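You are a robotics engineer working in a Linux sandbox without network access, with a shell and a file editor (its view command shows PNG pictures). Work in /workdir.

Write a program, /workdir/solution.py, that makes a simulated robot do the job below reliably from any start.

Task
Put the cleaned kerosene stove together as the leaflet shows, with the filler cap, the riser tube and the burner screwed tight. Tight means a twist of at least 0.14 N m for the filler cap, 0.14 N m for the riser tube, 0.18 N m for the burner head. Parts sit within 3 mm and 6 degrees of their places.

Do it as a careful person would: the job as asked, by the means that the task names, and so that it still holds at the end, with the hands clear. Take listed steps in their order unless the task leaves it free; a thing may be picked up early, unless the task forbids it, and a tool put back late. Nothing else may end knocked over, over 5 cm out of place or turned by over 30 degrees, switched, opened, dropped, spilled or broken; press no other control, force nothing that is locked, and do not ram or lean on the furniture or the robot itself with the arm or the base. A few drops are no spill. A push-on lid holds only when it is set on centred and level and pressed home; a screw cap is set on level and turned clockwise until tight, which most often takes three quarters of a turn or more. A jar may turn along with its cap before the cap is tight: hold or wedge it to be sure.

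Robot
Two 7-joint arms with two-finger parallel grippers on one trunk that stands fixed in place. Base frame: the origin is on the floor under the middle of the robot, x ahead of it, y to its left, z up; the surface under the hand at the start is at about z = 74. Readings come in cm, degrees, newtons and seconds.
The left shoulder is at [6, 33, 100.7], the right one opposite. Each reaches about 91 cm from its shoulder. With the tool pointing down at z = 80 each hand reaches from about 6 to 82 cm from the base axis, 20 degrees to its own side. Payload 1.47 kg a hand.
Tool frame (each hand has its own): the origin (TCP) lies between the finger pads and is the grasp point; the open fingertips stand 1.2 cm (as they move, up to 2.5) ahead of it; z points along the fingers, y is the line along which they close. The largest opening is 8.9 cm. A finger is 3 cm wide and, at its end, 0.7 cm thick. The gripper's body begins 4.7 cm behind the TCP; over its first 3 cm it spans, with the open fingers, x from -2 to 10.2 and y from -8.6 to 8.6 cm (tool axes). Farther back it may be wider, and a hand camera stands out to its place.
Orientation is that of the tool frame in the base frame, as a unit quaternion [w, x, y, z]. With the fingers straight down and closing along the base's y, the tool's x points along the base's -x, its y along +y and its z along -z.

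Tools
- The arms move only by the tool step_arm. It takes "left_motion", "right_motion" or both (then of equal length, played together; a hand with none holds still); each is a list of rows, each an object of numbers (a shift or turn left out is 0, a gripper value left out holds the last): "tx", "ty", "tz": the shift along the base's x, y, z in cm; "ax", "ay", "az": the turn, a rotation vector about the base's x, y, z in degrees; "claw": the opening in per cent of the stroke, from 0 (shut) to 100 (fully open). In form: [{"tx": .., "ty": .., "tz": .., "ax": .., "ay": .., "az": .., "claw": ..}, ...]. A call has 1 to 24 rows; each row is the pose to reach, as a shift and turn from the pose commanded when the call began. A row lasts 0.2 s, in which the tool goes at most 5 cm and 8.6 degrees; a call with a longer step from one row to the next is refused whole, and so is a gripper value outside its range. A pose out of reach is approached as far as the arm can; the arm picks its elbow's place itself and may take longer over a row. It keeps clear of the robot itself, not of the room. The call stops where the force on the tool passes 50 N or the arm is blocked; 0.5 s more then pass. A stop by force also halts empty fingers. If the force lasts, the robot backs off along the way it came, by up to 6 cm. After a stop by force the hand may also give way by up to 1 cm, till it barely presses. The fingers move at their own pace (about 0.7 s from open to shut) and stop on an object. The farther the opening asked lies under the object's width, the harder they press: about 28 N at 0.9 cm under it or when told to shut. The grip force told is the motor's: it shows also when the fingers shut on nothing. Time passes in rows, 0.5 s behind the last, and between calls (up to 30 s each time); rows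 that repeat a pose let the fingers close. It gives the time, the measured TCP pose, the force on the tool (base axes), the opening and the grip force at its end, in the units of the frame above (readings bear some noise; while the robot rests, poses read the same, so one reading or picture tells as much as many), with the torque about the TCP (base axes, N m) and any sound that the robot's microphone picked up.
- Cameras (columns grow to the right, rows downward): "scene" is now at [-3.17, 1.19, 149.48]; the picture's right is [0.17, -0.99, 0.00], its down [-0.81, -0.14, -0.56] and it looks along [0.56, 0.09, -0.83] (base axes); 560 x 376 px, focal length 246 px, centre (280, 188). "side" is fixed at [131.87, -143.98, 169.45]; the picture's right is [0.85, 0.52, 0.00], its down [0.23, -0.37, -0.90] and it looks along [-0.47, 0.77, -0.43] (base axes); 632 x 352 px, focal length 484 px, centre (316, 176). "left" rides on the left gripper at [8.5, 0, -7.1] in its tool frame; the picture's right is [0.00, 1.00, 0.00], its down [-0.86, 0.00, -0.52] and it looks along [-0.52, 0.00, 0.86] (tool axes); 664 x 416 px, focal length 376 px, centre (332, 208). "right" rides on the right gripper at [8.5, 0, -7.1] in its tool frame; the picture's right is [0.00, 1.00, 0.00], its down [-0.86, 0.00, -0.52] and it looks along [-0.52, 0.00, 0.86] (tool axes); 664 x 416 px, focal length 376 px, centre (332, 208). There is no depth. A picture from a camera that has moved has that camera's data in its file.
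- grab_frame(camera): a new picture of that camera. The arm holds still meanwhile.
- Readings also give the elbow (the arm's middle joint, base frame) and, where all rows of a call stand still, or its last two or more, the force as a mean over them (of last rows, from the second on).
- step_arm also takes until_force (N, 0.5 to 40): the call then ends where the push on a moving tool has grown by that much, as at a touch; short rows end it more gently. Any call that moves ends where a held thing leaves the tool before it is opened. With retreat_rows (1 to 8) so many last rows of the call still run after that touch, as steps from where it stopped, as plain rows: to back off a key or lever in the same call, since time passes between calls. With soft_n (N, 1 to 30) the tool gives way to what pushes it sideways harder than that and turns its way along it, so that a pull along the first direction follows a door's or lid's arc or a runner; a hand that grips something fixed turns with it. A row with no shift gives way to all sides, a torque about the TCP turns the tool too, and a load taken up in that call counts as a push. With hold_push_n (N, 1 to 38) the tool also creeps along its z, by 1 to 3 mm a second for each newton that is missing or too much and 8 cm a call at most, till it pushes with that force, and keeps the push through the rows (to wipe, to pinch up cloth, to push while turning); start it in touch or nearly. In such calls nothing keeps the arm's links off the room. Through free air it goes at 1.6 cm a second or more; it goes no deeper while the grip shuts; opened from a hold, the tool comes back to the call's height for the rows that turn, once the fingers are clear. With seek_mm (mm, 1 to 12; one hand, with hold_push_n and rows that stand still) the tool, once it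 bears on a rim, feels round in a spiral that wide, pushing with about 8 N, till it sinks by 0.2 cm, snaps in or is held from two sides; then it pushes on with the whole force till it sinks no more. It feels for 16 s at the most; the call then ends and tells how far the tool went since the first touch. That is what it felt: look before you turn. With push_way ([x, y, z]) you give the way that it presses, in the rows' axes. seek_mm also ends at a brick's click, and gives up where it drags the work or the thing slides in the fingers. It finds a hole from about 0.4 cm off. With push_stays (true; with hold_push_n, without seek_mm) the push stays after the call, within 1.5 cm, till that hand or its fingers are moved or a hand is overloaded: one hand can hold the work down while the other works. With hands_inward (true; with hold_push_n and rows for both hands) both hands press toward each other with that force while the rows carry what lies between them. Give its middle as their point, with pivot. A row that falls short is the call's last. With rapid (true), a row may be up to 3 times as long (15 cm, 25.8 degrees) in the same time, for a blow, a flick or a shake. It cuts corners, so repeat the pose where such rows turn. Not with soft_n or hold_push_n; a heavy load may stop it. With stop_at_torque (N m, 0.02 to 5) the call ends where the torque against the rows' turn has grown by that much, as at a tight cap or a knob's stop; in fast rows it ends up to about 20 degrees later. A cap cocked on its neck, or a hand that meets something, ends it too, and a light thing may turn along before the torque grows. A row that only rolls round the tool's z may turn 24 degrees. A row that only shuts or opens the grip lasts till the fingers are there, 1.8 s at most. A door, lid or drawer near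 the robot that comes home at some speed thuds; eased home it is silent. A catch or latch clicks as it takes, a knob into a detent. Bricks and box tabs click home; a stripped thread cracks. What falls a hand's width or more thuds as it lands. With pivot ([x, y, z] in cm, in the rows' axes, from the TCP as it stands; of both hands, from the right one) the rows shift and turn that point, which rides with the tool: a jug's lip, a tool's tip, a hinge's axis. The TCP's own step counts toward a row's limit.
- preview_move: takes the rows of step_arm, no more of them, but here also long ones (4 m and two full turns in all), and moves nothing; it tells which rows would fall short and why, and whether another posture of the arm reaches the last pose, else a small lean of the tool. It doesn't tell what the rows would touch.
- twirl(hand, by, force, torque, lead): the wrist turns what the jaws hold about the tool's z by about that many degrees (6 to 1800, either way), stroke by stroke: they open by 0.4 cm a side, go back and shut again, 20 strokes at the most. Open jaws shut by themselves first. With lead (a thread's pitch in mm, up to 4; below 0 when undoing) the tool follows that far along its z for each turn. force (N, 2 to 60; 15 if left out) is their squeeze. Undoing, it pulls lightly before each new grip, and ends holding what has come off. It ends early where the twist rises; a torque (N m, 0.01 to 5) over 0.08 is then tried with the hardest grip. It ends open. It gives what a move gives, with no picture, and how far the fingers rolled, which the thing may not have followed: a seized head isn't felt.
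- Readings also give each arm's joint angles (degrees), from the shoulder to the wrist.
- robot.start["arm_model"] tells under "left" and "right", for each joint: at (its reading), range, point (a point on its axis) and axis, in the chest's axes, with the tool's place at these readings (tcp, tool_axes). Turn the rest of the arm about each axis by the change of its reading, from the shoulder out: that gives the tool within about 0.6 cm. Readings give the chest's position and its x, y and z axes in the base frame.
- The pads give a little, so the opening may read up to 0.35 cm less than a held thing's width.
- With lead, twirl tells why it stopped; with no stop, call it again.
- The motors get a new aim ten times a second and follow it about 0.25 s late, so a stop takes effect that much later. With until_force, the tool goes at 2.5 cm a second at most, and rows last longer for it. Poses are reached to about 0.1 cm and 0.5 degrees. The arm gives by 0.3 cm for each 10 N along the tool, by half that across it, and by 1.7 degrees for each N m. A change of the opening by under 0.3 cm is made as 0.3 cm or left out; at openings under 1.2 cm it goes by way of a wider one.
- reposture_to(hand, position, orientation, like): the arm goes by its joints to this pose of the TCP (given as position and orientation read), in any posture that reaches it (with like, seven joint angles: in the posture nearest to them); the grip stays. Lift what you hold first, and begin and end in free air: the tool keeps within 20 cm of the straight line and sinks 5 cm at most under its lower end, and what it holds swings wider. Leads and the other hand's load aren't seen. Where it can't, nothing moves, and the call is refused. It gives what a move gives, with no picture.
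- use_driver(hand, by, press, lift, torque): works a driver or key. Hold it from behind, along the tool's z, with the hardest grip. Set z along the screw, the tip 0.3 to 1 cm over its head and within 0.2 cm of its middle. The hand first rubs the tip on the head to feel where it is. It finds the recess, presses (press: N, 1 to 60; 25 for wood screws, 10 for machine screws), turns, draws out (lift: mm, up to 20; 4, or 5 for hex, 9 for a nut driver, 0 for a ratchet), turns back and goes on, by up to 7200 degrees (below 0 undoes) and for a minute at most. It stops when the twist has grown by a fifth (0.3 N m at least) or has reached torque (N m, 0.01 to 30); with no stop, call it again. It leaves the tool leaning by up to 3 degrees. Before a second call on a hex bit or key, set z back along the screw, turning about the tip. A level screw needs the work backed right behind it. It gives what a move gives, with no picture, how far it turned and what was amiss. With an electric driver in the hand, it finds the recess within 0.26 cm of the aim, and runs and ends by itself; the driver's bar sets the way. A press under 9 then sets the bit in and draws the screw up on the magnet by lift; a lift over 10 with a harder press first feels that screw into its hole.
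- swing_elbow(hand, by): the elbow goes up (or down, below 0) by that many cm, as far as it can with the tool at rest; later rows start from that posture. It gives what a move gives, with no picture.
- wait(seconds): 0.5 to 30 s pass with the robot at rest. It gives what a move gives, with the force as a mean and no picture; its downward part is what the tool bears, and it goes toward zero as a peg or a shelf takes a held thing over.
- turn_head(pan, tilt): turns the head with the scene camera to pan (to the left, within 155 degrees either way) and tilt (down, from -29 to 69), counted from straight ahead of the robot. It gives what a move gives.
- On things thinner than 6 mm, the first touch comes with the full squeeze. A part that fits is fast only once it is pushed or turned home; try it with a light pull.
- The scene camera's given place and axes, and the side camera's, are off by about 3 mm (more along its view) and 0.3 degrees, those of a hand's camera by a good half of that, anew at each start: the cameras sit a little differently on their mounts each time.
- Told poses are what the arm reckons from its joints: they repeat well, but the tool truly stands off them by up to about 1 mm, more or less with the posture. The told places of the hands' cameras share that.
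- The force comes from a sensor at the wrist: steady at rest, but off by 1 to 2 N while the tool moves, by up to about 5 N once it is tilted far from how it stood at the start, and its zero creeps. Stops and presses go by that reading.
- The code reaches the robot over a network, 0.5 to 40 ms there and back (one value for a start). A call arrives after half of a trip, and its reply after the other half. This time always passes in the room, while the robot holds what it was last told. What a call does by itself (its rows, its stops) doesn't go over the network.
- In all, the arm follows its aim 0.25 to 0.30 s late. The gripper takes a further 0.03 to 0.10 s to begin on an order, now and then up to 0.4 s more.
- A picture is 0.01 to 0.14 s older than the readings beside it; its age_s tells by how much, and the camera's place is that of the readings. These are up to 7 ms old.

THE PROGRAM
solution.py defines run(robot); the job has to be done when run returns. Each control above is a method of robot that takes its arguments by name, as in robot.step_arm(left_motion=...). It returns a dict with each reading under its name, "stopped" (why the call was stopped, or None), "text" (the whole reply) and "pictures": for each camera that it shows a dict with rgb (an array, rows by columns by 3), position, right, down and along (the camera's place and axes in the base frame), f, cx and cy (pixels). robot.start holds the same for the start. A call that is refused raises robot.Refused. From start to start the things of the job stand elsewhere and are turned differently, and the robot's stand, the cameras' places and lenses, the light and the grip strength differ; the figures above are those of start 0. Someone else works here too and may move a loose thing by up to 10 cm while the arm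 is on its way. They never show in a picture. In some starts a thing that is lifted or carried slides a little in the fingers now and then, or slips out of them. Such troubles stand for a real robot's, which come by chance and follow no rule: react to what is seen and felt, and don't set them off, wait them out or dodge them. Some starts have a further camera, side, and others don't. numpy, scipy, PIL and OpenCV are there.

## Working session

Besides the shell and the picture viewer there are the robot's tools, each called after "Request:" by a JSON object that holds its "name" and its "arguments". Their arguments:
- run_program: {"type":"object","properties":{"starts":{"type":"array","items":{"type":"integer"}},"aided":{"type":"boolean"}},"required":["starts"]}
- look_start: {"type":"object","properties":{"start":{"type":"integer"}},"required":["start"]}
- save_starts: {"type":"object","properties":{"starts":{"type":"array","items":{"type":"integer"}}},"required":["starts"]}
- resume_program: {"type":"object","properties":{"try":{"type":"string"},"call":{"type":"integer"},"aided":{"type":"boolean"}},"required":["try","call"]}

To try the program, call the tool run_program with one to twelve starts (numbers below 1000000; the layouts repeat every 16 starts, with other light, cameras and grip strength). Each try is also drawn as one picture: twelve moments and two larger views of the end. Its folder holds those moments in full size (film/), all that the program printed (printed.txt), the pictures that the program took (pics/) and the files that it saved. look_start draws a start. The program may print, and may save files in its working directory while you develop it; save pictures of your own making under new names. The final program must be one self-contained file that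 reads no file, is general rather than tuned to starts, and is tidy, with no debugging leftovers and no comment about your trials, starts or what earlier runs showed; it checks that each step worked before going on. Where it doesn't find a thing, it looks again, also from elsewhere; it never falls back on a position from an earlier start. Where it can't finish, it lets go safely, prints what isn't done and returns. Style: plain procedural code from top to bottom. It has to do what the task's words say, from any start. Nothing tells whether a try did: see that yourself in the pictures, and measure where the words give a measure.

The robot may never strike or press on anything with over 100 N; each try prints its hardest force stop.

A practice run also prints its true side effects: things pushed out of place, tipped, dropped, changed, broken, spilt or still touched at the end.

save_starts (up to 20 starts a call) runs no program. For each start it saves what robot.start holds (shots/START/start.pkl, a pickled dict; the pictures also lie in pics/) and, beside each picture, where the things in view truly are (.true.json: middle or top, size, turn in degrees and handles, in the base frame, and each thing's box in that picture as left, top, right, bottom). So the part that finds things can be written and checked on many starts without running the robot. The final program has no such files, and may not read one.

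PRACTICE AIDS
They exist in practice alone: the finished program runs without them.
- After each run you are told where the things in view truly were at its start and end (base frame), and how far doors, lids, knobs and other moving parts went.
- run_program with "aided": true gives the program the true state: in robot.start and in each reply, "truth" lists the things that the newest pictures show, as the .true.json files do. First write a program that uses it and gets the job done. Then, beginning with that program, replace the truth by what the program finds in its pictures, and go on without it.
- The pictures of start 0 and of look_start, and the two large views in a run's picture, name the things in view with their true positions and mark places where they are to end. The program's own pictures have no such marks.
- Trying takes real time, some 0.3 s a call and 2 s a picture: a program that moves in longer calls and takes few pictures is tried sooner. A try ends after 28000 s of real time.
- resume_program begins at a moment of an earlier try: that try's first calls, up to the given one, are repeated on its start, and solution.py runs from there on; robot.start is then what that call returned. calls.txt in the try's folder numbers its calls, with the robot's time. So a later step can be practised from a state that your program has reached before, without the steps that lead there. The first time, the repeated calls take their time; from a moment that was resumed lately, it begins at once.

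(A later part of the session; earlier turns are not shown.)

```bash
cd /workdir && cat src/55_survey.py src/60_grasp.py
```

```text
# ------------------------------------------------------------ finding things

STATIONS = {'right': [(44, -33, 90, 12), (34, -18, 0, 22), (44, 0, -80, 15), (55, -14, 140, 22)],
            'left': [(48, 42, -90, 12), (36, 26, 0, 22), (46, 8, 80, 15), (57, 30, -140, 22)]}
LARGE = ('rack', 'board', 'tank', 'pan ring')
SMALL = ('filler cap', 'spirit cup', 'burner head', 'riser tube', 'flame cap', 'flame ring', 'pump plunger')
TOP = np.mgrid[16:84:0.8, -56:62:0.8].reshape(2, -1).T
SURE, LIKELY = 0.5, 0.3   # merits of a sighting


def centre_of(name):
    return apply(POSES[name], middle(kind(name)))


def near(centre, radius):
    spots = np.mgrid[-radius:radius + 0.1:0.6, -radius:radius + 0.1:0.6].reshape(2, -1).T
    return spots[np.linalg.norm(spots, axis=1) <= radius] + centre[:2]


def vacant(name, spots):
    """The spots that no other thing is known to take up."""
    others = [apply(T, POINTS[kind(thing)]) for thing, T in POSES.items() if thing != name]
    points = np.vstack([p[(p[:, 2] > TABLE + PLATE + 0.3) & (p[:, 2] < TABLE + 6)] for p in others])
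    spots = spots[cKDTree(points[:, :2]).query(spots, distance_upper_bound=1)[0] > 0.7]
    return spots[cKDTree(STATE['clutter'][:, :2]).query(spots, distance_upper_bound=2)[0] > 1.5]


def find_clutter(views, least):
    """Points that fill the large, light things which are no part of the stove, such as the leaflet.

    Those that cover less than least cm2 are left out.
    """
    grid = np.mgrid[30:105:2, -70:70:2, TABLE + 0.5:TABLE + 29:2].transpose(1, 2, 3, 0)
    seen, empty = np.zeros((2, *grid.shape[:3]), bool)
    for view in views:
        maps = cues(view, 1).reshape(*view['rgb'].shape[:2], -1)
        light = (maps[..., BRASS] > 0.5) | (maps[..., DARK] < np.median(maps[..., DARK][maps[..., PLAIN] > 0]) - 0.7)
        light = cv2.morphologyEx(np.float32(light), cv2.MORPH_CLOSE, np.ones((25, 25)))
        u = project(view, grid)[0]
        plain = cues_at(view, 1, np.moveaxis(u, -1, 0))[..., PLAIN] > 0
        seen |= plain
        empty |= plain & (sample(light, u) < 0.5)
    feet = grid[:, :, 0]
    stove = cKDTree(np.vstack([apply(T, POINTS[kind(name)])[:, :2] for name, T in POSES.items()]))
    footprint = ndimage.binary_opening((seen & ~empty)[..., 0] & (stove.query(feet[..., :2])[0] > 3), np.ones((3, 3)))
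    labels = ndimage.label(footprint)[0]
    footprint &= 4 * np.bincount(labels.ravel())[labels] >= least
    return np.r_[grid[footprint[..., None] & ~empty], NOTHING]


def overview(hand):
    """Pictures of the hand's half of the table from high above it, from other places each time."""
    engage(hand)
    aside = rot(Z, 130 * STATE['surveys']) @ X * 6 * (STATE['surveys'] > 0)
    views = []
    for (x, y, azimuth, slant), opening in zip(STATIONS[hand], (STROKE, 6.5, 4.0, STROKE)):
        go(hand, camera_pose(hand, aside + (x, y, TABLE), azimuth, slant, 45), opening)
        views.append(look(hand))
    return views


def place_stove(T):
    """Takes T as the tank's pose, and moves all that is on it along."""
    change = T @ np.linalg.inv(POSES.get('tank', T))
    POSES.update({name: change @ POSES[name] for name in STATE['mounted']}, tank=T)


def find_all(views):
    """Finds all that is not on the stove yet. Returns whether the tank and the rack are known."""
    for name in LARGE + SMALL:
        if name == SMALL[0]:
            if not {'tank', 'rack'} <= POSES.keys():
                return False
            POSES.update({leg: POSES['rack'] @ slot for leg, slot in zip(LEGS, RACK_SLOTS) if leg not in STATE['taken']})
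            STATE['clutter'] = find_clutter(views, 160)
        if name not in STATE['mounted'] and not (name == 'tank' and name in POSES and find_stove(views)):
            T, merit = candidates(name, views, TOP if name in LARGE else vacant(name, TOP))[0]
            if merit > LIKELY or name not in (*POSES, 'tank', 'rack'):
                place_stove(T) if name == 'tank' else POSES.update({name: T})
                note(name, merit)
    STATE['clutter'] = find_clutter(views, 36)
    return True


def survey():
    """Looks over the whole table with both hands and finds the things on it. Returns the pictures."""
    views = []
    for hand in HANDS:
        views += overview(hand)
        if not STATE['surveys']:
            calibrate(hand, views[-4:])
    STATE['surveys'] += 1
    if not find_all(views):
        raise Trouble('the tank and the rack were not both found')
    return views


def hiders(name):
    """What may hide the named thing from a camera."""
    return [(SHAPES[kind(thing)], T) for thing, T in POSES.items()
            if thing not in (name, *PLATES) and distance(T, POSES[name])[0] < 25
            and thing not in (STATE[hand]['load'] for hand in HANDS)]


def among(name, views):
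    return [{**view, 'hiders': view['hiders'] + hiders(name)} for view in views]


def viewpoints(hand, name):
    """Two tool poses from which the hand sees a thing from different sides, and their merit, which is -9 if there are none."""
    range_, slant = {'pan ring': (32, 30), 'leg': (30, 45), 'tank': (34, 25)}.get(kind(name), (22, 35))
    tree, poses, azimuth = surroundings(hand), {}, heading(tool(hand)[:3, 0])
    opening = gap(hand) if STATE[hand]['load'] else STROKE
    for aside in range(-180, 180, 30):
        for cost, (farther, flatter) in enumerate(((0, 0), (5, -10), (0, 15), (11, -20), (8, 20), (0, 30), (18, -25), (28, -25))):
            T = camera_pose(hand, centre_of(name), azimuth + aside, slant + flatter, range_ + farther)
            merit = ease(hand, T, [opening], tree) if room_at(hand, T, opening, tree) > 2.2 else None
            if merit is not None:
                poses[aside] = (merit - cost / 8, T)
                break
    pairs = [(poses[a][0] + poses[b][0] - abs(a) / 1000 - abs(abs(a - b) - 90) / 100, a, b)
             for a in poses for b in poses if 0 < abs(a - b) <= 150]
    merit, *sides = max(pairs, default=[-9])
    return merit, [poses[aside][1] for aside in sides]


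def look_at(name):
    """Two pictures of a thing from different sides, taken by the hand that is best placed."""
    plans = {hand: viewpoints(hand, name) for hand in HANDS}
    hand = max(HANDS, key=lambda hand: plans[hand][0] + 0.3 * (hand == STATE['engaged']))
    if not plans[hand][1]:
        raise Trouble('neither hand can look at the %s' % name)
    engage(hand)
    views = []
    for T in plans[hand][1]:
        go(hand, T, None if STATE[hand]['load'] else STROKE)
        views.append(look(hand))
    return views


def best_fit(shape, starts, views, spread, reach, likely=1):
    """The best of the fits from several starting poses, of which the first few are more likely than the others."""
    fits = [fit(shape, T, views, spread, reach) for T in starts]
    return fits[np.argmax([support + 0.035 * (k < likely) + 0.015 * (k == 0) for k, (_, support) in enumerate(fits)])]


def polish(name, T, views, steps, spread, reach=(4, 2.5, 2)):
    """Fits a part from T and from poses shifted by the steps either way, since thin walls have edges close together."""
    starts = [T] + [shift(side * step) @ T for step in steps for side in (1, -1)]
    return best_fit(SHAPES[kind(name)], starts, views, spread, reach)


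def refit(name, views):
    """Fits a part that does not lie on the ground, allowing that it sits higher than was thought, or askew."""
    ups = [POSES[name] @ shift(0, 0, up) for up in (0, 0.5, 1.1)]
    lean = min(10, 60 / np.ptp(SHAPES[kind(name)]['V'], axis=0).max())
    starts = ups + [ups[1] @ turn(rot(Z, a) @ X, lean) for a in range(0, 360, 90)]
    spread = [0.25, 0.25, 0.3, lean / 2, lean / 2, 0.01 if name in PROFILES else 3]
    return best_fit(SHAPES[kind(name)], starts, among(name, views), spread, (8, 4, 2.5, 2))


def propped(name):
    """Whether a part was last seen in the rack or on the stove."""
    return abs(POSES[name][2, 2]) > 0.9 if name in LEGS else centre_of(name)[2] > TABLE + 6


def sight(name):
    """Finds a loose part anew: where it was last seen, then round there, then on the whole table."""
    for _ in range(4):
        views, before = look_at(name), centre_of(name)
        T, merit = refit(name, views) if propped(name) else candidates(kind(name), views, near(before, 1.8))[0]
        if merit < (LIKELY if propped(name) else SURE):
            T, merit = max(candidates(kind(name), views, vacant(name, near(before, 14)))[:1] + [(T, merit)], key=lambda f: f[1])
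        if merit > LIKELY:
            POSES[name] = T
        if merit > LIKELY and abs(T[2, 2]) < 0.995:
            POSES[name] = polish(name, T, among(name, views), 0.3 * np.eye(3), [0.3] * 3 + [3] * 3)[0]
        note(name, merit)
        moved = np.linalg.norm(centre_of(name) - before)
        if merit > LIKELY and moved < 0.5 or merit > 0.42 and moved < 3:
            return
        if merit <= LIKELY:
            views = survey()
            if name in LEGS and name in STATE['taken']:
                POSES[name] = candidates('leg', views, vacant(name, TOP))[0][0]
    raise Trouble('the %s was not found' % name)


def find_stove(views, but=None):
    """Fits the tank, with the parts that sit firmly on it but the named one, to the views. Returns whether they show it there."""
    before, firm = POSES['tank'], ['tank'] + [name for name in STATE['mounted'] if name in SMALL and name != but]
    loose = [(SHAPES[kind(name)], POSES[name]) for name in STATE['mounted'] if name not in firm]
    shape = mesh(*[(apply(np.linalg.inv(before) @ POSES[name], V), F) for name in firm for V, F in SOLIDS[name]])
    level = frame(rot(Z, heading(before[:3, 0])), [*before[:2, 3], TABLE])
    T, support = best_fit(shape, [level @ turn(Z, a) for a in (0, 6, -6, 12, -12)],
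                          [{**view, 'hiders': view['hiders'] + loose} for view in views], [0.4, 0.4, 0.1, 0.05, 0.05, 3], (8, 4, 2.5, 2))
    if support > 0.25:
        place_stove(T)
    note('tank', support)
    return support > 0.25


def seek_stove():
    """Looks for the tank round where it was last seen."""
    for _ in range(2):
        views = look_at('tank')
        T, merit = candidates('tank', views, near(centre_of('tank'), 13))[0]
        if merit > 0.2:
            place_stove(T)
        if find_stove(views):
            return
    raise Trouble('the tank was not found')
# ------------------------------------------------------------------ grasping

# Grips: the width, the height of the grip's middle, how far the fingertips reach beyond it,
# and by how much the tool may lean off the part's axis.
GRIPS = {'filler cap': [(2.86, 0.95, 0.5, (0,)), (2.86, 0.9, 0.3, (30, 45, 60, 75)), (2.86, 0.55, 0.15, (115, 130, 145))],
         'pump plunger': [(2.38, 6.45, 1.0, (0, 20, 40)), (2.38, 6.45, 0.25, (60, 75, 90, 115, 140))],
         'riser tube': [(2.64, 1.1, 0.65, (0,)), (2.64, 1.15, 0.4, (35, 65, 75, 90)), (2.64, 1.15, 0.1, (45, 55))],
         'spirit cup': [(5.38, 0.7, 0.45, (0,)), (5.38, 0.9, 0.3, (35, 50)), (5.38, 0.25, 0.15, (130, 145))],
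         'burner head': [(4.18, 4.15, 0.5, (0,)), (5.36, 3.35, 0.9, (20, 35, 50, 65, 90, 150)), (5.36, 3.1, 0.45, (115, 125, 135))],
         'flame ring': [(4.98, 1.1, 0.6, (0,)), (4.98, 1.2, 0.25, (20, 35, 50))],
         'flame cap': [(2.36, 1.75, 0.4, (0,)), (3.38, 1.1, 0.3, (30, 50, 65, 90, 125, 150))],
         'leg': [(0.48, 15.5, 1.9, (0, 20, 35)), (0.98, 14.5, -0.95, (45, 55))],
         'pan ring': [(2.7, 0.55, 1.0, (0,)), (2.7, 0.55, 0.35, (0,))]}
PROBES = [(0, 0), (0, 0.08), (0, -0.08), (0.28, 0), (-0.28, 0), (0, 0.16), (0, -0.16), (0.28, 0.1), (-0.28, -0.1),
          (0.28, -0.1), (-0.28, 0.1), (0.55, 0), (-0.55, 0), (0, 0.25), (0, -0.25)]


def grasp(name, grip, lean, roll=0):
    """A tool pose in the part's frame: rolled about the part's axis and leaning off it about the jaws' line."""
    width, height, reach, _ = grip
    return (shift(0, 7.54 * (name == 'pan ring'), height) @ turn(Z, roll) @ turn(X, 180) @ turn(Y, lean)
            @ shift(0, 0, reach - fingertip(width)))


def grasps(name):
    """All grasps of a part as (awkwardness, tool pose, width), the easiest first; a small part may also be taken by its ends.

    A grasp is awkward as far as it leans, or if it hides a leg's arm from the camera.
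    """
    found = []
    for grip in GRIPS[kind(name)]:
        rolls = (0, 180) if name == 'pan ring' else (0,) if name in PROFILES else (0, 180) if grip[0] < 0.6 else (90, 270)
        found += [(abs(lean) + 100 * (name in LEGS and roll == 180), grasp(name, grip, lean, roll), grip[0])
                  for lean in sorted({side * lean for lean in grip[3] for side in (1, -1)}) for roll in rolls]
    if name in SMALL:
        length = 2 * middle(name)[2]
        found += [(90, shift(0, 0, length / 2) @ turn(X, 90) @ shift(0, 0, 0.4 - fingertip(length)), length)]
    return sorted(found, key=lambda f: f[0])


def alike(name, P):
    """The poses that differ from P only by a roll of a round part, and are worth trying."""
    if name not in PROFILES:
        return [P]
    level = frame(rot(Z, heading(P[:3, 2])) @ rot(Y, angle(P[:3, 2], Z)), P[:3, 3])
    return [level @ turn(Z, roll) for roll in range(0, 360, 15)]


def way_out(P):
    """The direction in which a part at P is lifted."""
    return P[:3, 2] if P[2, 2] > 0.7 else Z


def can_lift(hand, T, way, width, tree):
    return (all(clearance(shift(length * way) @ T, width, tree.data) > least for length, least in ((2, 0), (4, 0.3), (6, 0.8), (9, 0.8)))
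            and posture(hand, shift(8.7 * way) @ T) is not None)


def ways_to_hold(hand, name, P, G, width, tree, spares):
    """The ways in which the jaws can shut or open on a part at P with the grasp G, as (ease, pose, opening), the best first."""
    for spare in spares:
        ways = [(ease(hand, Q @ G, (width + spare, width), tree), Q) for Q in alike(name, P)]
        ways = [(merit + 0.1 * spare, Q, width + spare) for merit, Q in ways
                if merit is not None and can_lift(hand, Q @ G, way_out(P), width, tree)]
        if ways:
            return sorted(ways, key=lambda way: -way[0])
    return []


def options(name, P, choices, trees, spares=(2.0, 1.4, 0.9, 0.6)):
    """Those of the choices (hand, number of the grasp) that work on a part at P, each with its ways."""
    every = grasps(name)
    found = {(hand, k): ways_to_hold(hand, name, P, *every[k][1:], trees[hand], spares) for hand, k in choices}
    return {choice: ways for choice, ways in found.items() if ways}


def best_plan(name, takes, puts):
    """The best of the options that serve both to take a part and to put it; its merit is -9 if there is none."""
    plans = [{'merit': -9}]
    for hand, k in sorted(takes.keys() & puts.keys()):
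        (awkward, G, width), (merit, P, opening), ways = grasps(name)[k], takes[hand, k][0], puts[hand, k]
        plans.append({'merit': merit + ways[0][0] + 0.02 * min(len(ways), 5) - awkward / 300 - 0.3 * STATE['tried'][name, hand, k],
                      'hand': hand, 'number': k, 'pose': P, 'grasp': G, 'width': width, 'opening': opening})
    return max(plans, key=lambda plan: plan['merit'])


def free_spots(name):
    """A few spots with even ground and room for the part, amid the things that stand on the table."""
    cloud = things(name)
    corners = np.vstack([apply(POSES[thing], SHAPES[thing]['V'])[:, :2] for thing in ('tank', *PLATES)])
    spots = TOP[Delaunay(corners).find_simplex(TOP) >= 0][::3]
    size = np.ptp(SHAPES[kind(name)]['V'], axis=0).max() / 2 + 0.5
    rim = np.array([rot(Z, a) @ X * size for a in range(0, 360, 30)])
    even = np.ptp(ground(np.c_[spots, 0 * spots[:, 0]][:, None] + rim), axis=1) == 0
    room = cKDTree(cloud[cloud[:, 2] > TABLE + PLATE + 0.3, :2]).query(spots)[0]
    merit = np.minimum(room, 10) - np.linalg.norm(spots - centre_of(name)[:2], axis=1) / 20
    chosen = []
    for i in np.argsort(-merit):
        if even[i] and room[i] > size + 0.5 and all(np.linalg.norm(spots[i] - spot) > 7 for spot in chosen):
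            chosen.append(spots[i])
    return chosen[:5]


def places_to_lay(name):
    """Poses in which the part can be set down for a while, the most upright first."""
    spots = free_spots(name)
    slots = [POSES['rack'] @ slot for leg, slot in zip(LEGS, RACK_SLOTS) if leg == name]
    return [laid(name, spot, rot(Z, yaw) @ rest) for rest in rests(kind(name)) if rest[2, 2] > -0.6 for spot in spots
            for yaw in range(0, 360, 360 if rest[2, 2] > 0.99 else 45)] + slots


def route(name, goal):
    """A plan that brings the part to goal, or else to a place from which it can be taken there.

    Returns the plan and that place, if there is one.
    """
    trees = {hand: surroundings(hand, name) for hand in HANDS}
    for most, good in ((0, 0.6), (180, -5)):
        choices = [(hand, k) for hand in HANDS for k, (awkward, _, _) in enumerate(grasps(name)) if awkward <= most]
        takes = options(name, POSES[name], choices, trees)
        plan = best_plan(name, takes, options(name, goal, takes, trees, [0.8]))
        if plan['merit'] > good:
            return plan, None
    finals, routes = options(name, goal, choices, trees, [0.8]), []
    for place in places_to_lay(name):
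        plan = best_plan(name, takes, options(name, place, takes, trees, [0.8]))
        if plan['merit'] > -5 and len(routes) < 12:
            then = best_plan(name, options(name, place, finals, trees, [1.4]), finals)
            if then['merit'] > -5:
                routes.append((plan['merit'] + then['merit'] + place[2, 2], plan, place))
    if routes:
        return max(routes, key=lambda way: way[0])[1:]
    raise Trouble('there is no way to take the %s' % name)


def take(name, plan):
    """Picks a part up, after a last look at it from just before the grasp."""
    hand, P, G, width = plan['hand'], plan['pose'], plan['grasp'], plan['width']
    STATE['tried'][name, hand, plan['number']] += 1
    engage(hand)
    go(hand, P @ G @ shift(0, 0, -5), min(plan['opening'] + 1, STROKE))
    view = look(hand)
    spread = [0.15, 0.15, 0.15, 0.7, 0.7, 0.01 if name in PROFILES else 1]
    T, support = polish(name, P, among(name, [view]), 0.25 * view['T'][:3, :2].T, spread, (7, 4, 2.5, 2))
    log('  last look', round(support, 2), T[:3, 3] - P[:3, 3], round(distance(T, P)[1], 1))
    if support < 0.22:
        raise Trouble('the %s is no longer where it was seen' % name)
    move(hand, T @ G @ shift(0, 0, -3.5), opening=plan['opening'])
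    move(hand, T @ G, 1.0, until_force=4)
    reached = distance(tool(hand), T @ G)[0] < 0.3
    if reached:
        set_gap(hand, max(width - 1.0, 0))
    log('took', name, reached, gap(hand), width, (np.linalg.inv(T @ G) @ tool(hand))[:3, 3])
    if not reached or abs(gap(hand) - width) > 0.4:
        set_gap(hand, plan['opening'])
        move(hand, T @ G @ shift(0, 0, -5))
        raise Trouble('the fingers missed the %s' % name)
    grip = np.linalg.inv(tool(hand)) @ T
    grip[1, 3] -= apply(grip @ G, [0, 0, 2])[1]
    STATE[hand].update({'load': name, 'grip': grip, 'held at': gap(hand)})
    STATE['taken'].add(name)
    move(hand, shift(6 * way_out(T)) @ tool(hand))


def in_hand(hand, view):
    """Measures how the load sits in the fingers, where it may have slid or swung."""
    name, grip = STATE[hand]['load'], STATE[hand]['grip']
    shape = SHAPES[kind(name)]
    seen = {**view, 'T': STATE[hand]['mount'], 'hiders': [(hider, np.eye(4)) for hider, _ in view['hiders'][:2]]}
    pads = shift(0, 0, fingertip(gap(hand)) - 0.7)
    own = {**shape, 'V': apply(np.linalg.inv(pads) @ grip, shape['V']), 'N': shape['N'] @ grip[:3, :3].T}
    down = -view['tool'][2, :3] * [1, 0, 1]
    step = min(10, 50 / np.ptp(own['V'], axis=0).max())
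    slides = np.arange(0, slack(name) + 0.1, 0.5)
    starts = [shift(down * slide) @ pads @ turn(Y, step * k) for k in (0, 1, -1, 2, -2) for slide in slides]
    spread = [0.12, 0.05, 0.3, 1, 0.5, 1] if name in LEGS else [0.12, 0.05, 0.12, 4 if name == 'pan ring' else 1, 3, 1]
    T, support = best_fit(own, starts, [seen], spread, (8, 4, 2.5, 2), len(slides))
    log('in hand', round(support, 2), T[:3, 3] - pads[:3, 3], rotvec(T[:3, :3]))
    STATE[hand]['grip'] = T @ np.linalg.inv(pads) @ grip
    view['hiders'][2] = (shape, view['tool'] @ STATE[hand]['grip'])
    return support


def carry_to(hand, P):
    """The tool pose that puts the load at P."""
    return P @ np.linalg.inv(STATE[hand]['grip'])


def ways_to_put(hand, goal):
    name, G = STATE[hand]['load'], np.linalg.inv(STATE[hand]['grip'])
    return [way[1] for way in ways_to_hold(hand, name, goal, G, gap(hand) + 0.1, surroundings(hand), [0.7])]


def let_go(hand):
    name = STATE[hand]['load']
    POSES[name], STATE[hand]['load'] = tool(hand) @ STATE[hand]['grip'], None
    set_gap(hand, gap(hand) + 0.9)
    move(hand, tool(hand) @ shift(0, 0, -5))


def load_from(hand, goal):
    """Where the load is, in the goal's frame."""
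    return (np.linalg.inv(goal) @ tool(hand) @ STATE[hand]['grip'])[:3, 3]


def lower(hand, goal, force):
    """Lowers the load along the goal's axis till it meets the force. Returns how far it is above the goal."""
    beyond = 0.15 if STATE[hand]['load'] == 'pan ring' else 0.6
    move(hand, carry_to(hand, goal @ shift(0, 0, -beyond)), 0.4, until_force=force)
    log('  lowered', round(load_from(hand, goal)[2], 2))
    return load_from(hand, goal)[2]


def probe(hand, goal, entry):
    """Lowers a leg into a slot, trying a little aside as long as it meets the rim. Returns whether it went in."""
    for dx, dy in PROBES:
        aside = goal @ shift(dx, dy, 0)
        move(hand, carry_to(hand, aside @ shift(0, 0, max(load_from(hand, goal)[2], entry) + 0.4)))
        height = lower(hand, aside, 3)
        if 1 < height < entry - 0.3:
            height = lower(hand, aside, 8)
        if height <= 1:
            return True
    return False


def feel(hand, goal):
    """Lowers a round part onto its seat, feeling round for the way in if it meets the rim. Returns whether it went in."""
    move(hand, carry_to(hand, goal @ shift(0, 0, load_from(hand, goal)[2])))
    if lower(hand, goal, 7) > 0.22:
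        play(hand, [row()] * 4, hold_push_n=9, seek_mm=4, push_way=(-goal[:3, 2]).tolist())
        log('seek', load_from(hand, goal))
    x, y, height = load_from(hand, goal)
    return height <= 0.22 or lower(hand, goal @ shift(x, y, 0), 7) <= 0.22


def insert(hand, goal, entry):
    """Brings the load straight down to the goal, which it begins to enter at the height entry, and lets go."""
    name = STATE[hand]['load']
    above = carry_to(hand, goal @ shift(0, 0, entry + slack(name) + 1))
    if np.linalg.norm(load_from(hand, goal)[:2]) > 2 or distance(tool(hand), above)[1] > 10:
        go(hand, above)
    if not (probe(hand, goal, entry) if name in LEGS else feel(hand, goal)):
        move(hand, shift(goal[:3, 2] * (entry + 2)) @ tool(hand))
        raise Trouble('the %s did not go in' % name)
    let_go(hand)


def lay_down(hand, places):
    """Sets the load down gently at the first of the places that the hand can reach."""
    name = STATE[hand]['load']
    engage(hand)
    for place in places:
        for P in ways_to_put(hand, place)[:1]:
            in_rack = name in LEGS and P[2, 2] > 0.9
            go(hand, carry_to(hand, shift(0, 0, 8 if in_rack else 4) @ P))
            in_hand(hand, look(hand))
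            if in_rack:
                return insert(hand, P, 3)
            move(hand, carry_to(hand, shift(0, 0, -0.6) @ P), 0.4, until_force=3)
            return let_go(hand)
    raise Trouble('there is no place to lay the %s down' % name)
```

```bash
cd /workdir && cat src/70_mount.py src/80_run.py dev/dbg.py
```

```text
# ------------------------------------------------------------------ mounting

ORDER = ('filler cap', 'pump plunger', 'riser tube', 'spirit cup', 'burner head', 'flame ring', 'flame cap', *LEGS, 'pan ring')
RISER = CENTRE_NECK @ shift(0, 0, 0.05)
BURNER = RISER @ shift(0, 0, 3.68)
# For each part: its place in the tank's frame, how far above that it first meets what takes it,
# and how far above that it comes to rest when it is only set on.
SEATS = {'filler cap': (FILLER_NECK, 1.0, 0.52), 'pump plunger': (PUMP_MOUTH @ shift(0, 0, -3.96), 3.96, 0),
         'riser tube': (RISER, 0.95, 0.48), 'spirit cup': (RISER @ shift(0, 0, 3.4), 1.29, 0),
         'burner head': (BURNER, 1.01, 0.42), 'flame ring': (BURNER @ shift(0, 0, 3.48), 1.4, 0),
         'flame cap': (BURNER @ shift(0, 0, 4.2), 0.7, 0), 'pan ring': (shift(0, 0, 19.22), 1.41, 0),
         **{name: (place @ shift(0, 0, -3.5), 3.5, 0) for name, place in zip(LEGS, SOCKETS)}}
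TWISTS = {'filler cap': 0.14, 'riser tube': 0.14, 'burner head': 0.18}
PITCH = 0.15


def seat(name):
    return POSES['tank'] @ SEATS[name][0]


def rest_on_seat(name):
    return seat(name) @ shift(0, 0, SEATS[name][2])


def lookout(hand, name, P, rolls):
    """A tool pose that holds the load above P, turned by one of the rolls, with the seat in view; None if there is none."""
    entry, rest = SEATS[name][1:]
    hover = entry - rest + np.clip(0.8 + 1.6 * np.abs(SHAPES[kind(name)]['V'][:, 1]).max(), slack(name) + 1, 5.5)
    tree = cKDTree(obstacles(hand))
    for ahead, back in ((0, 0), (0, 3), (4, 6), (-4, 6), (8, 9), (-8, 9)):
        for roll in rolls:
            T = carry_to(hand, P @ turn(Z, roll) @ shift(0, 0, hover)) @ shift(ahead, 0, -back)
            x, y, depth = apply(np.linalg.inv(T @ STATE[hand]['mount']) @ seat(name), [0, 0, entry])
            if abs(x) < 0.7 * depth and abs(y) < 0.42 * depth and room_at(hand, T, gap(hand), tree) > 0.9 and not mishaps(hand, T):
                q = posture(hand, T)
                if q is not None and arm_clearance(hand, q, tree) > 1:
                    return T
    return None


def aim(hand, name):
    """Hovers over the seat and looks at it and the load from two sides. Returns the pose at which the load will rest."""
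    for _ in range(3):
        engage(hand)
        ways, views = ways_to_put(hand, rest_on_seat(name)), []
        for rolls in ((70, -70, 45, -45, 25, -25), (0,)) if ways else ():
            T = lookout(hand, name, ways[0], rolls)
            if T is not None:
                go(hand, T)
                views.append(look(hand))
                if in_hand(hand, views[-1]) < 0.22:
                    raise Trouble('the %s is not seen in the fingers' % name)
        if not views:
            raise Trouble('the %s cannot be brought to its place as it is held' % name)
        place = np.linalg.inv(POSES['tank']) @ ways[0]
        if find_stove(views):
            return POSES['tank'] @ place
        seek_stove()
    raise Trouble('the place of the %s was not found' % name)


def put(hand, name):
    """Sets the load onto its seat and lets go."""
    goal = aim(hand, name)
    insert(hand, goal, SEATS[name][1] - SEATS[name][2])
    POSES[name] = goal
    STATE['mounted'].append(name)


def inspect(name, views):
    """Checks by sight that a part sits straight and centred on its seat. Returns how high above it."""
    place = np.linalg.inv(POSES['tank']) @ POSES[name]
    if not find_stove(views, name):
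        seek_stove()
        raise Trouble('the stove has been moved')
    expected = POSES[name] = POSES['tank'] @ place
    POSES[name], support = refit(name, views)
    off = np.linalg.inv(seat(name)) @ POSES[name]
    askew = angle(off[:3, 2], Z) if name in PROFILES else distance(off, np.eye(4))[1]
    log('CHECK', name, round(support, 2), off[:3, 3], round(askew, 1))
    centred = np.linalg.norm(off[:2, 3]) < (0.2 if name == 'pan ring' else 0.32)
    if support < 0.25 or not centred or off[2, 3] > SEATS[name][2] + 0.3 or askew > 5.5:
        STATE['mounted'].remove(name)
        raise Trouble('the %s does not sit in its place' % name)
    if name in PROFILES:
        POSES[name] = expected
    return off[2, 3]


def holds(hand, tree):
    """The ways to hold the tank by a leg's socket or by the empty pump tube, as (ease, tool pose, width)."""
    ways = []
    for roll in (0, 180):
        for lean in (5, 15, 25, 35, 50, 65):
            tip = shift(0.6 - 1.544 * np.cos(np.radians(lean)), 0, -1.7) @ turn(Y, -lean) @ turn(X, 180) @ turn(Z, roll)
            ways += [(place @ tip @ shift(0, 0, -fingertip(1.2)), 1.2) for place in SOCKETS]
    if 'pump plunger' not in STATE['mounted']:
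        ways += [(PUMP_MOUTH @ grasp('tank', (2.14, -0.9, 0.7, ()), lean, roll), 2.14)
                 for lean in (-40, 0, 40) for roll in range(0, 360, 45)]
    ways = [(ease(hand, POSES['tank'] @ T, (width + 1.8, width + 0.5), tree), POSES['tank'] @ T, width) for T, width in ways]
    return [way for way in ways if way[0] is not None]


def plan_turning(name):
    """Chooses the hand that turns a part, its first grasp, how far it can turn, and how the other hand holds the tank."""
    grip, tree, plans = GRIPS[name][0], cKDTree(things(name)), []
    turned = [grasp(name, grip, 0, -roll) for roll in range(0, 360, 15)]
    for hand in HANDS:
        merits = [ease(hand, seat(name) @ G, (grip[0] + 0.9, grip[0]), tree) for G in turned]
        usable = [(k, seat(name) @ G, posture(hand, seat(name) @ G)) for k, G in enumerate(turned) if merits[k] is not None]
        for merit, hold, width in holds(other(hand), tree):
            arm, scores = cKDTree(arm_points(other(hand), posture(other(hand), hold), width + 1.8)), np.full(len(turned), -9.0)
            for k, T, q in usable:
                room = min(arm_clearance(hand, q, arm), *(clearance(shift(0, 0, up) @ T, grip[0] + 2, arm.data) for up in (0, 6, 14)))
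                scores[k] = merits[k] + 0.1 * min(room, 3) if room > 1.2 else -9
            for steps in (12, 10, 8, 6, 4):
                least = np.min([np.roll(scores, -k) for k in range(steps + 1)], 0)
                plans.append((merit + least.max() + steps / 20, hand, turned[np.argmax(least)], 15 * steps, hold, width))
    best = max(plans, key=lambda plan: plan[0], default=[-9])
    if best[0] < -5:
        raise Trouble('the tank cannot be held while the %s is turned' % name)
    log('turning', round(best[0], 2), best[1], round(heading((seat(name) @ best[2])[:3, 0])), best[3], best[4][:3, 3], best[4][:3, 2], best[5])
    return best[1:]


def hold_tank(hand, T, width):
    """Shuts the hand on the tank at T, after a look at the tank from close by."""
    engage(hand)
    own = np.linalg.inv(POSES['tank']) @ T
    go(hand, T @ shift(0, 0, -5), width + 4)
    if not find_stove([look(hand)]):
        raise Trouble('the tank is no longer where it was seen')
    T = POSES['tank'] @ own
    move(hand, T @ shift(0, 0, -3), opening=width + 1.8)
    STATE[hand]['holds tank'] = True
    move(hand, T, 1.0, until_force=4)
    set_gap(hand, width - 0.9)
    if abs(gap(hand) - width) > 0.4:
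        raise Trouble('the fingers missed the tank')


def release_tank(hand):
    set_gap(hand, gap(hand) + 1.8)
    move(hand, tool(hand) @ shift(0, 0, -5))
    STATE[hand]['holds tank'] = False


def twist(hand):
    return reading(hand, 'wrist_torque')[2]


def roll(hand, degrees, pace, **options):
    """Rolls the tool about its own z at pace degrees a row; clockwise from above. Returns why it was stopped, or None."""
    shares = np.linspace(0, 1, int(abs(degrees) / pace) + 2)[1:]
    return play(hand, [row(spin=tool(hand)[:3, 2] * degrees * share) for share in shares], **options)['stopped']


def stroke(hand, span, pace, wanted):
    """Turns what the jaws hold clockwise by span, or till it resists with the wanted twist.

    Returns how far it went and the twist that it met.
    """
    start, zero, felt = tool(hand), twist(hand), [0.0]
    resisted = roll(hand, span, pace, stop_at_torque=0.1)
    while resisted and distance(start, tool(hand))[1] < span + 5 and np.mean(felt[-2:]) < wanted and felt[-1] < 1.15 * wanted:
        play(hand, [row(spin=(0, 0, -2))] * 2)
        felt.append(twist(hand) - zero)
        resisted = len(felt) < 20 and max(felt[-3:]) > 0.05
    log('   twist', np.array(felt[1:]))
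    return distance(start, tool(hand))[1], max(np.mean(felt[-2:]), felt[-1] / 1.15)


def tighten(name):
    """Screws a part that sits on its stud tight, stroke by stroke, while the other hand holds the tank."""
    hand, G, span, *hold = plan_turning(name)
    width, wanted, views, met = GRIPS[name][0][0], 1.4 * TWISTS[name], [], [0]
    hold_tank(other(hand), *hold)
    for aside in (-min(span, 90), 0):
        go(hand, seat(name) @ shift(0, 0, 6) @ turn(Z, aside) @ G, width + 2)
        views.append(look(hand))
    inspect(name, views)
    height = (np.linalg.inv(seat(name)) @ POSES[name])[2, 3]
    move(hand, seat(name) @ shift(0, 0, height + 2) @ G, opening=width + 0.9)
    while height > -0.5 and len(met) < 30 and met[-1] < wanted and sum(felt > 1.1 * TWISTS[name] for felt in met) < 3:
        move(hand, seat(name) @ shift(0, 0, max(height, 0)) @ G)
        set_gap(hand, width - 1)
        if abs(gap(hand) - width) > 0.4:
            break
        free = height - PITCH * span / 360 > SEATS[name][2] - 0.36
        turned, felt = stroke(hand, span if free else min(span, 135), 20 if free else 6, wanted)
        height, met = height - PITCH * turned / 360, met + [felt]
        POSES[name] = seat(name) @ shift(0, 0, max(height, 0))
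        set_gap(hand, width + 0.9)
        if felt < wanted:
            roll(hand, -turned, 22)
    set_gap(hand, width + 0.9)
    move(hand, shift(0, 0, 6) @ tool(hand))
    engage(other(hand))
    release_tank(other(hand))
    log('tightened', name, np.array(met), 'height', round(height, 2))
    if max(met) < 1.1 * TWISTS[name]:
        raise Trouble('the %s is not tight' % name)
    POSES[name] = seat(name)


def pick_up(name):
    """Finds a part and takes it so that it can be put in its place, if need be after setting it down anew."""
    for _ in range(3):
        sight(name)
        plan, place = route(name, rest_on_seat(name))
        log('plan', plan['hand'], round(plan['merit'], 2), plan['width'], round(plan['opening'], 1), 'tilt', round(angle((plan['pose'] @ plan['grasp'])[:3, 2], -Z)), 'lean', grasps(name)[plan['number']][0], place is not None)
        take(name, plan)
        if place is None:
            return plan['hand']
        lay_down(plan['hand'], [place] + places_to_lay(name))
    raise Trouble('the %s could not be turned the right way up' % name)


def mount(name):
    """Takes a part, from wherever it is, to its place on the stove, fixes it there and checks it."""
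    if name not in STATE['mounted']:
        put(next((hand for hand in HANDS if STATE[hand]['load'] == name), None) or pick_up(name), name)
        checkpoint('put ' + name)
    if name in TWISTS:
        tighten(name)
    if inspect(name, look_at(name)) > 0.3:
        raise Trouble('the %s is not home' % name)
    checkpoint('done ' + name)
# ------------------------------------------------------------------- the job


def free_hands():
    """Lays down what the hands hold and lets go of the tank."""
    for hand in HANDS:
        if STATE[hand]['holds tank']:
            park(other(hand))
            release_tank(hand)
        if STATE[hand]['load']:
            lay_down(hand, places_to_lay(STATE[hand]['load']))


def persist(step, *arguments, tries=7):
    """Does a step, again and again if there is trouble. Returns the last trouble, or None once it has worked."""
    for attempt in range(tries):
        try:
            if attempt % 3 == 0 or any(STATE[hand]['holds tank'] for hand in HANDS):
                free_hands()
            step(*arguments)
            return None
        except (Trouble, STATE['robot'].Refused) as trouble:
            print('Trouble: %s.' % trouble)
            log('TROUBLE', trouble)
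            last = trouble
    return last


def clear_hands():
    for hand in HANDS:
        park(hand)


def run(robot):
    STATE.update(robot=robot, now=robot.start, clutter=NOTHING, surveys=0, mounted=[], taken=set(), tried=Counter(), engaged='right')
    for hand in HANDS:
        STATE[hand] = {'bias': np.eye(4), 'mount': TOLD_MOUNT[hand], 'sent': told_pose(hand), 'missed': [],
                       'load': None, 'holds tank': False}
    for hand in HANDS:
        move(hand, shift(0, 0, max(0, 108 - tool(hand)[2, 3])) @ tool(hand))
    left = list(ORDER)
    trouble = persist(survey, tries=4)
    checkpoint('surveyed')
    while left and not trouble:
        trouble = persist(mount, left[0])
        if not trouble:
            left.pop(0)
    persist(clear_hands, tries=3)
    print('Not done: %s.' % ', '.join(left) if left else 'The stove is put together.')
# ---- development only: checkpoints, logging and overlays
import pickle, os, glob, time
np.set_printoptions(precision=2, suppress=True, linewidth=200)
DBG = {'calls': 0, 'views': [], 'n': 0, 'log': open('log.txt', 'w')}
def log(*a): print(*a, file=DBG['log'], flush=True)
def note(name, merit):
    log('  seen', name, round(float(merit), 2), apply(POSES[name], middle(kind(name))).round(2), 'tilt', round(angle(POSES[name][:3, 2], Z), 1), round(heading(POSES[name][:3, 0]), 1) if name not in PROFILES else '')
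def _flush():
    for k, v in DBG['views']:
        keep = {a: b for a, b in v.items() if isinstance(a, str) and a != 'hiders'}
        keep['rgb'] = cv2.imencode('.png', np.clip(v['rgb'] + .5, 0, 255).astype(np.uint8))[1]
        poses = dict(POSES)
        for h in HANDS:
            if STATE[h]['load'] and h == v['hand']: poses[STATE[h]['load']] = v['tool'] @ STATE[h]['grip']
        pickle.dump((keep, poses, v.get('load')), open('v%03d.pkl' % k, 'wb'))
    DBG['views'] = []
_call, _look = call, look
def call(control, **a):
    _flush()
    DBG['calls'] += 1
    try:
        return _call(control, **a)
    except STATE['robot'].Refused as e:
        DBG['calls'] -= 1; log('   REFUSED', control, str(e)[:150])
        if control == 'reposture_to':
            h = a['hand']; s = told_pose(h); R = Rotation.from_quat(np.roll(a['orientation'], -1)).as_matrix()
            why = STATE['robot'].preview_move(**{h + '_motion': [row(a['position'] - s[:3, 3], rotvec(R @ s[:3, :3].T))]})['text']
            log('      from', reading(h, 'joint angles').round(), 'to', np.round(a['like']), np.round(a['position'], 1), R[:, 2], why[:260])
        control = None; raise
    finally:
        if control:
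            r = STATE['now']
            h = a.get('hand') or ('left' if 'left_motion' in a else 'right')
            opts = {k: v for k, v in a.items() if k not in ('hand', 'left_motion', 'right_motion', 'position', 'orientation', 'like', 'push_way')}
            log('%d %s %s %s p%s f%s m%s g%.2f/%.0f %s' % (DBG['calls'], control[:4], h[0], opts or '', reading(h, 'position'), reading(h, 'force').round(1), reading(h, 'wrist_torque'), gap(h), reading(h, 'grasp_force'), (r['stopped'] or '')[:90]), *([reading(h, 'joint angles').round(), 'asked', np.round(a['like'])] if 'like' in a and np.abs(reading(h, 'joint angles') - a['like']).max() > 15 else []))
            if 'seek_mm' in a or 'sound' in r['text'] or 'heard' in r['text']: log('     TEXT', [l for l in r['text'].split('\n') if not l.startswith(('left_', 'right_', 'chest', 'head', 'time'))])
def look(hand):
    _flush()
    v = _look(hand); DBG['calls'] += 1; v['gap'] = gap(hand); v['load'] = STATE[hand]['load']
    DBG['views'].append((DBG['calls'], v)); log(DBG['calls'], 'look', hand)
    return v
def checkpoint(label):
    _flush()
    log('== checkpoint', label, 'call', DBG['calls'], 't', STATE['now']['time_s'], time.strftime('%H:%M:%S'))
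    pickle.dump(({k: v for k, v in STATE.items() if k not in ('robot', 'now')}, POSES, DBG['calls'], {k: STATE['robot'].start[k] for k in ('arm_model', 'chest position')}), open('cp_%s.pkl' % label.replace(' ', '_'), 'wb'))
def begin(robot, cp):
    STATE.update(robot=robot, now=robot.start)
    s, p, DBG['calls'], st = pickle.load(open(glob.glob('/workdir/runs/' + cp)[0], 'rb'))
    STATE.update(s); POSES.update(p)
    for k in st: robot.start.setdefault(k, st[k])
_run = run
def run(robot):
    try: _run(robot)
    finally: _flush()
_roll = roll
def roll(hand, degrees, pace, **o):
    try: return _roll(hand, degrees, pace, **o)
    except STATE['robot'].Refused: return _roll(hand, degrees, 8.4, **o)
```

```bash
cd /workdir; ls runs; cat dev/fake.py; cat dev/L; cat dev/only.py; cat dev/show.py
```

```text
002_start11
003_start0
004_start0
005_start2
007_start2
008_start11
009_start0
009_start10
009_start11
009_start2
010_start1
010_start12
010_start13
010_start14
010_start15
010_start3
010_start4
010_start5
010_start6
010_start7
010_start8
010_start9
011_start2
012_start2
013_start2
014_start2
015_start2
016_start0
016_start11
016_start12
016_start2
017_start11
017_start13
017_start2
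017_start8
018_start2
019_start2
020_start2
021_start0
021_start11
021_start2
021_start5
021_start7
021_start8
022_start10
022_start11
022_start12
022_start2
022_start7
022_start8
023_start16
023_start19
023_start25
023_start27
023_start29
023_start31
024_start10
024_start2
024_start7
025_start17
025_start20
025_start21
025_start22
025_start30
025_start35
025_start41
025_start47
026_start47
# kinematic stand-in for the robot: tests planning and travel, with perfect perception
exec(open('/workdir/dev/data.py').read())
import traceback, os
OUT=[]; VERB=os.environ.get('VERB')
def log(*a):
    if a[0] in ('TROUBLE',): OUT.append('\n   !! '+str(a[1]))
    if a[0]=='plan' and (a[2]<0.2 or a[-1] or VERB): OUT.append(f"[{CUR[0][:7]} {a[1][0]} m{a[2]} w{a[3]} t{a[6]} L{a[8]}{' VIA'*a[9]}]")
    if a[0]=='turning': OUT.append(f"<{a[2][0]}{a[4]}>")
def note(*a): pass
def checkpoint(*a): pass
CUR=['']
class Fake:
    class Refused(Exception): pass
    def __init__(s,st):
        s.start=st; s.q={h:np.array(st[h+'_joint angles'],float) for h in HANDS}; s.g={h:8.89 for h in HANDS}; s.w={h:0 for h in HANDS}; s.t=0; s.n=0; s.low={}
    def reply(s,stopped=None):
        r={'stopped':stopped,'text':'','time_s':s.t}; s.n+=1
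        for h in HANDS:
            T=forward(h,s.q[h])[0]
            r.update({h+'_position':T[:3,3],h+'_orientation':np.roll(Rotation.from_matrix(T[:3,:3]).as_quat(),1),h+'_finger_gap':s.g[h],h+'_joint angles':s.q[h].copy(),h+'_force':np.zeros(3),h+'_wrist_torque':np.zeros(3)})
        return r
    def step_arm(s,left_motion=None,right_motion=None,**o):
        h='left' if left_motion else 'right'; rows=left_motion or right_motion; T0=forward(h,s.q[h])[0]; s.t+=.5+.2*len(rows)
        assert len(rows)<=24
        for r in rows:
            T=frame(Rotation.from_rotvec([r['ax'],r['ay'],r['az']],degrees=True).as_matrix()@T0[:3,:3],T0[:3,3]+[r['tx'],r['ty'],r['tz']])
            q=inverse(h,T,s.q[h],0,0)
            if q is None: OUT.append(f'\n   ~~ row falls short {CUR[0]} {h} {T[:3,3].round()} {s.q[h].round()} '+' '.join(f.name for f in traceback.extract_stack()[-6:-3])); break
            s.q[h]=q
            if 'claw' in r: s.g[h]=max(r['claw']*STROKE/100,min(s.w[h],s.g[h]))
        if 'until_force' not in o and 'stop_at_torque' not in o and 'tank' in POSES:
            ot=arm_points(other(h),s.q[other(h)],s.g[other(h)])
            c=min(clearance(shift(0,0,50)@forward(h,s.q[h])[0],s.g[h],ot+50*Z)+1,arm_clearance(h,s.q[h],cKDTree(ot))+1)
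            if c<1.1: OUT.append(f'\n   ~~ arms close {c:.1f} {CUR[0]} {h} {forward(h,s.q[h])[0][:3,3].round()} {forward(other(h),s.q[other(h)])[0][:3,3].round()} hand {clearance(forward(h,s.q[h])[0],s.g[h],ot):.1f} '+' '.join(f.name for f in traceback.extract_stack()[-8:-4]))
        return s.reply()
    def reposture_to(s,hand,position,orientation,like):
        P=np.array([forward(hand,s.q[hand]+(np.array(like)-s.q[hand])*t)[0][:3,3] for t in np.linspace(0,1,25)])
        if cKDTree(np.linspace(P[0],P[-1],50)).query(P)[0].max()>20 or min(P[0,2],P[-1,2])-P[:,2].min()>5: OUT.append('\n  ~~ corridor')
        if like[3]>165: OUT.append(f'(q4 {like[3]:.0f} {CUR[0][:6]})')
        s.t+=1+np.abs(np.array(like)-s.q[hand]).max()/60; s.q[hand]=np.array(like); return s.reply()
def look(hand): return {'hiders':[],'T':tool(hand),'hand':hand,'tool':tool(hand)}
def in_hand(*a): return 1
def find_stove(*a): return True
def refit(name,views): return POSES[name],1
def polish(name,T,*a): return T,1
def candidates(name,views,spots): return [(POSES[CUR[0]],1)]
def among(name,views): return views
def survey():
    for h in HANDS: overview(h)
_take,_hold,_stroke,_letgo=take,hold_tank,stroke,let_go
def take(name,plan): STATE['robot'].w[plan['hand']]=plan['width']; _take(name,plan)
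def hold_tank(hand,T,w): STATE['robot'].w[hand]=w; STATE['robot'].w[other(hand)]=GRIPS[CUR[0]][0][0]; _hold(hand,T,w)
def stroke(hand,span,pace,wanted):
    t,f=_stroke(hand,span,pace,wanted); return t,0.3*((np.linalg.inv(seat(CUR[0]))@POSES[CUR[0]])[2,3]<0.1)
def let_go(hand):
    n=STATE[hand]['load']; move(hand,shift(0,0,.5)@tool(hand)); _letgo(hand)
_mount=mount
def mount(name): CUR[0]=name; _mount(name)
def trial(s,change=None,order=None):
    global ORDER
    P,c,st=pickle.load(open(f'/workdir/tmp/scene{s}.pkl','rb'))
    POSES.clear(); POSES.update(P); OUT.clear(); r=Fake(st); t0=time.time()
    STATE.update(robot=r,clutter=np.r_[c,NOTHING],surveys=0,mounted=[],taken=set(),tried=Counter(),engaged='right'); STATE['now']=r.reply()
    for h in HANDS: STATE[h]={'bias':np.eye(4),'mount':TOLD_MOUNT[h],'sent':told_pose(h),'missed':[],'load':None,'holds tank':False}
    for h in HANDS: move(h,shift(0,0,max(0,108-tool(h)[2,3]))@tool(h))
    if not order: survey()
    for name in ORDER:
        if order and name not in order:
            if ORDER.index(name)>ORDER.index(order[-1]): break
            POSES[name]=seat(name); STATE['mounted'].append(name); continue
        if change: change(name)
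        if persist(mount,name,tries=3): OUT.append('\n   FAILED '+name); r.q={h:posture(h,PARKED[h]) for h in HANDS}; STATE['now']=r.reply(); [STATE[h].update({'load':None,'holds tank':False}) for h in HANDS]; POSES[name]=seat(name); STATE['mounted']=list(ORDER[:ORDER.index(name)+1])
    persist(clear_hands)
    return f'{s}: sim {r.t:.0f}s {r.n} calls cpu {time.time()-t0:.0f}s '+' '.join(OUT)
_go=go
def go(hand,T,opening=None):
    try: _go(hand,T,opening)
    except Trouble as e:
        tree=cKDTree(obstacles(hand))
        r=exits(hand,tool(hand),gap(hand),tree,reading(hand,'joint angles')); f=exits(hand,T,opening or gap(hand),tree)
        g=lambda c:[(round(float(P[2,3]),1),round(float(room_at(hand,P,gap(hand),tree)),2),round(float(arm_clearance(hand,q,tree)),1)) for P,q in c]
        OUT.append(f"\n   GO FAIL {[x.name for x in traceback.extract_stack()[-4:-1]]} from {tool(hand)[:3,3].round(1)} {tool(hand)[:3,2].round(2)} {reading(hand,'joint angles').round()} to {T[:3,3].round(1)} {T[:3,2].round(2)} {posture(hand,T)}\n      rises {g(r)}\n      falls {g(f)}")
        raise
_print=print
def print(*a,**k):
    if not str(a[0]).startswith('Trouble'): _print(*a,**k)
if __name__=='__main__':
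    for s in eval(sys.argv[1]): print(trial(s),flush=True)
#!/bin/bash
# condensed log: L RUN [pattern-from]
f=$(ls -d /workdir/runs/$1*| head -1)/log.txt
awk -v from="$2" 'BEGIN{on=(from=="")} !on && $0~from{on=1} /^[0-9]+ (step|repo|look)/{n=$1; if(on && $0~/stopped|fell|short/ && $0!~/changed by as much|torque grew/) print substr($0,1,200); next} on && !/twist \[\]/{print n, substr($0,1,170)}' $f
ORDER = (*LEGS, 'pan ring')
_persist = persist
def persist(step, *a, tries=2): return _persist(step, *a, tries=min(tries, 2))
exec(open('/workdir/dev/data.py').read())
run=glob.glob('/workdir/runs/'+sys.argv[1]+'*')[0]; ims=[];lab=[]
for a in sys.argv[2:]:
    k,*rest=a.split(':'); v,poses,load=pickle.load(open(f'{run}/v{int(k):03d}.pkl','rb'))
    v['rgb']=cv2.imdecode(v['rgb'],1).astype(np.float32); fing=[(finger_shape(v['gap']),v['tool']),(knuckle_shape(v['gap']),v['tool'])]
    items=[(SHAPES[kind(n)],T) for n,T in poses.items() if inside(v,project(v,apply(T,POINTS[kind(n)]))[0]).any()]
    v['hiders']=fing; v['mutual']=True
    if rest and rest[0]=='raw': items=[]; rest=rest[1:]
    if rest:
        c=np.array(eval(rest[0]),float); ims.append(overlay(v,items,c=c[:2],half=(c[2],c[2]*.75),scale=520/2/c[2],spacing=4))
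    else: ims.append(overlay(v,items,c=np.array([332,208.]),half=(277,208),scale=520/2/277,spacing=5))
    lab.append(k)
sheet(ims,3,'/workdir/tmp/a.png',lab)
```

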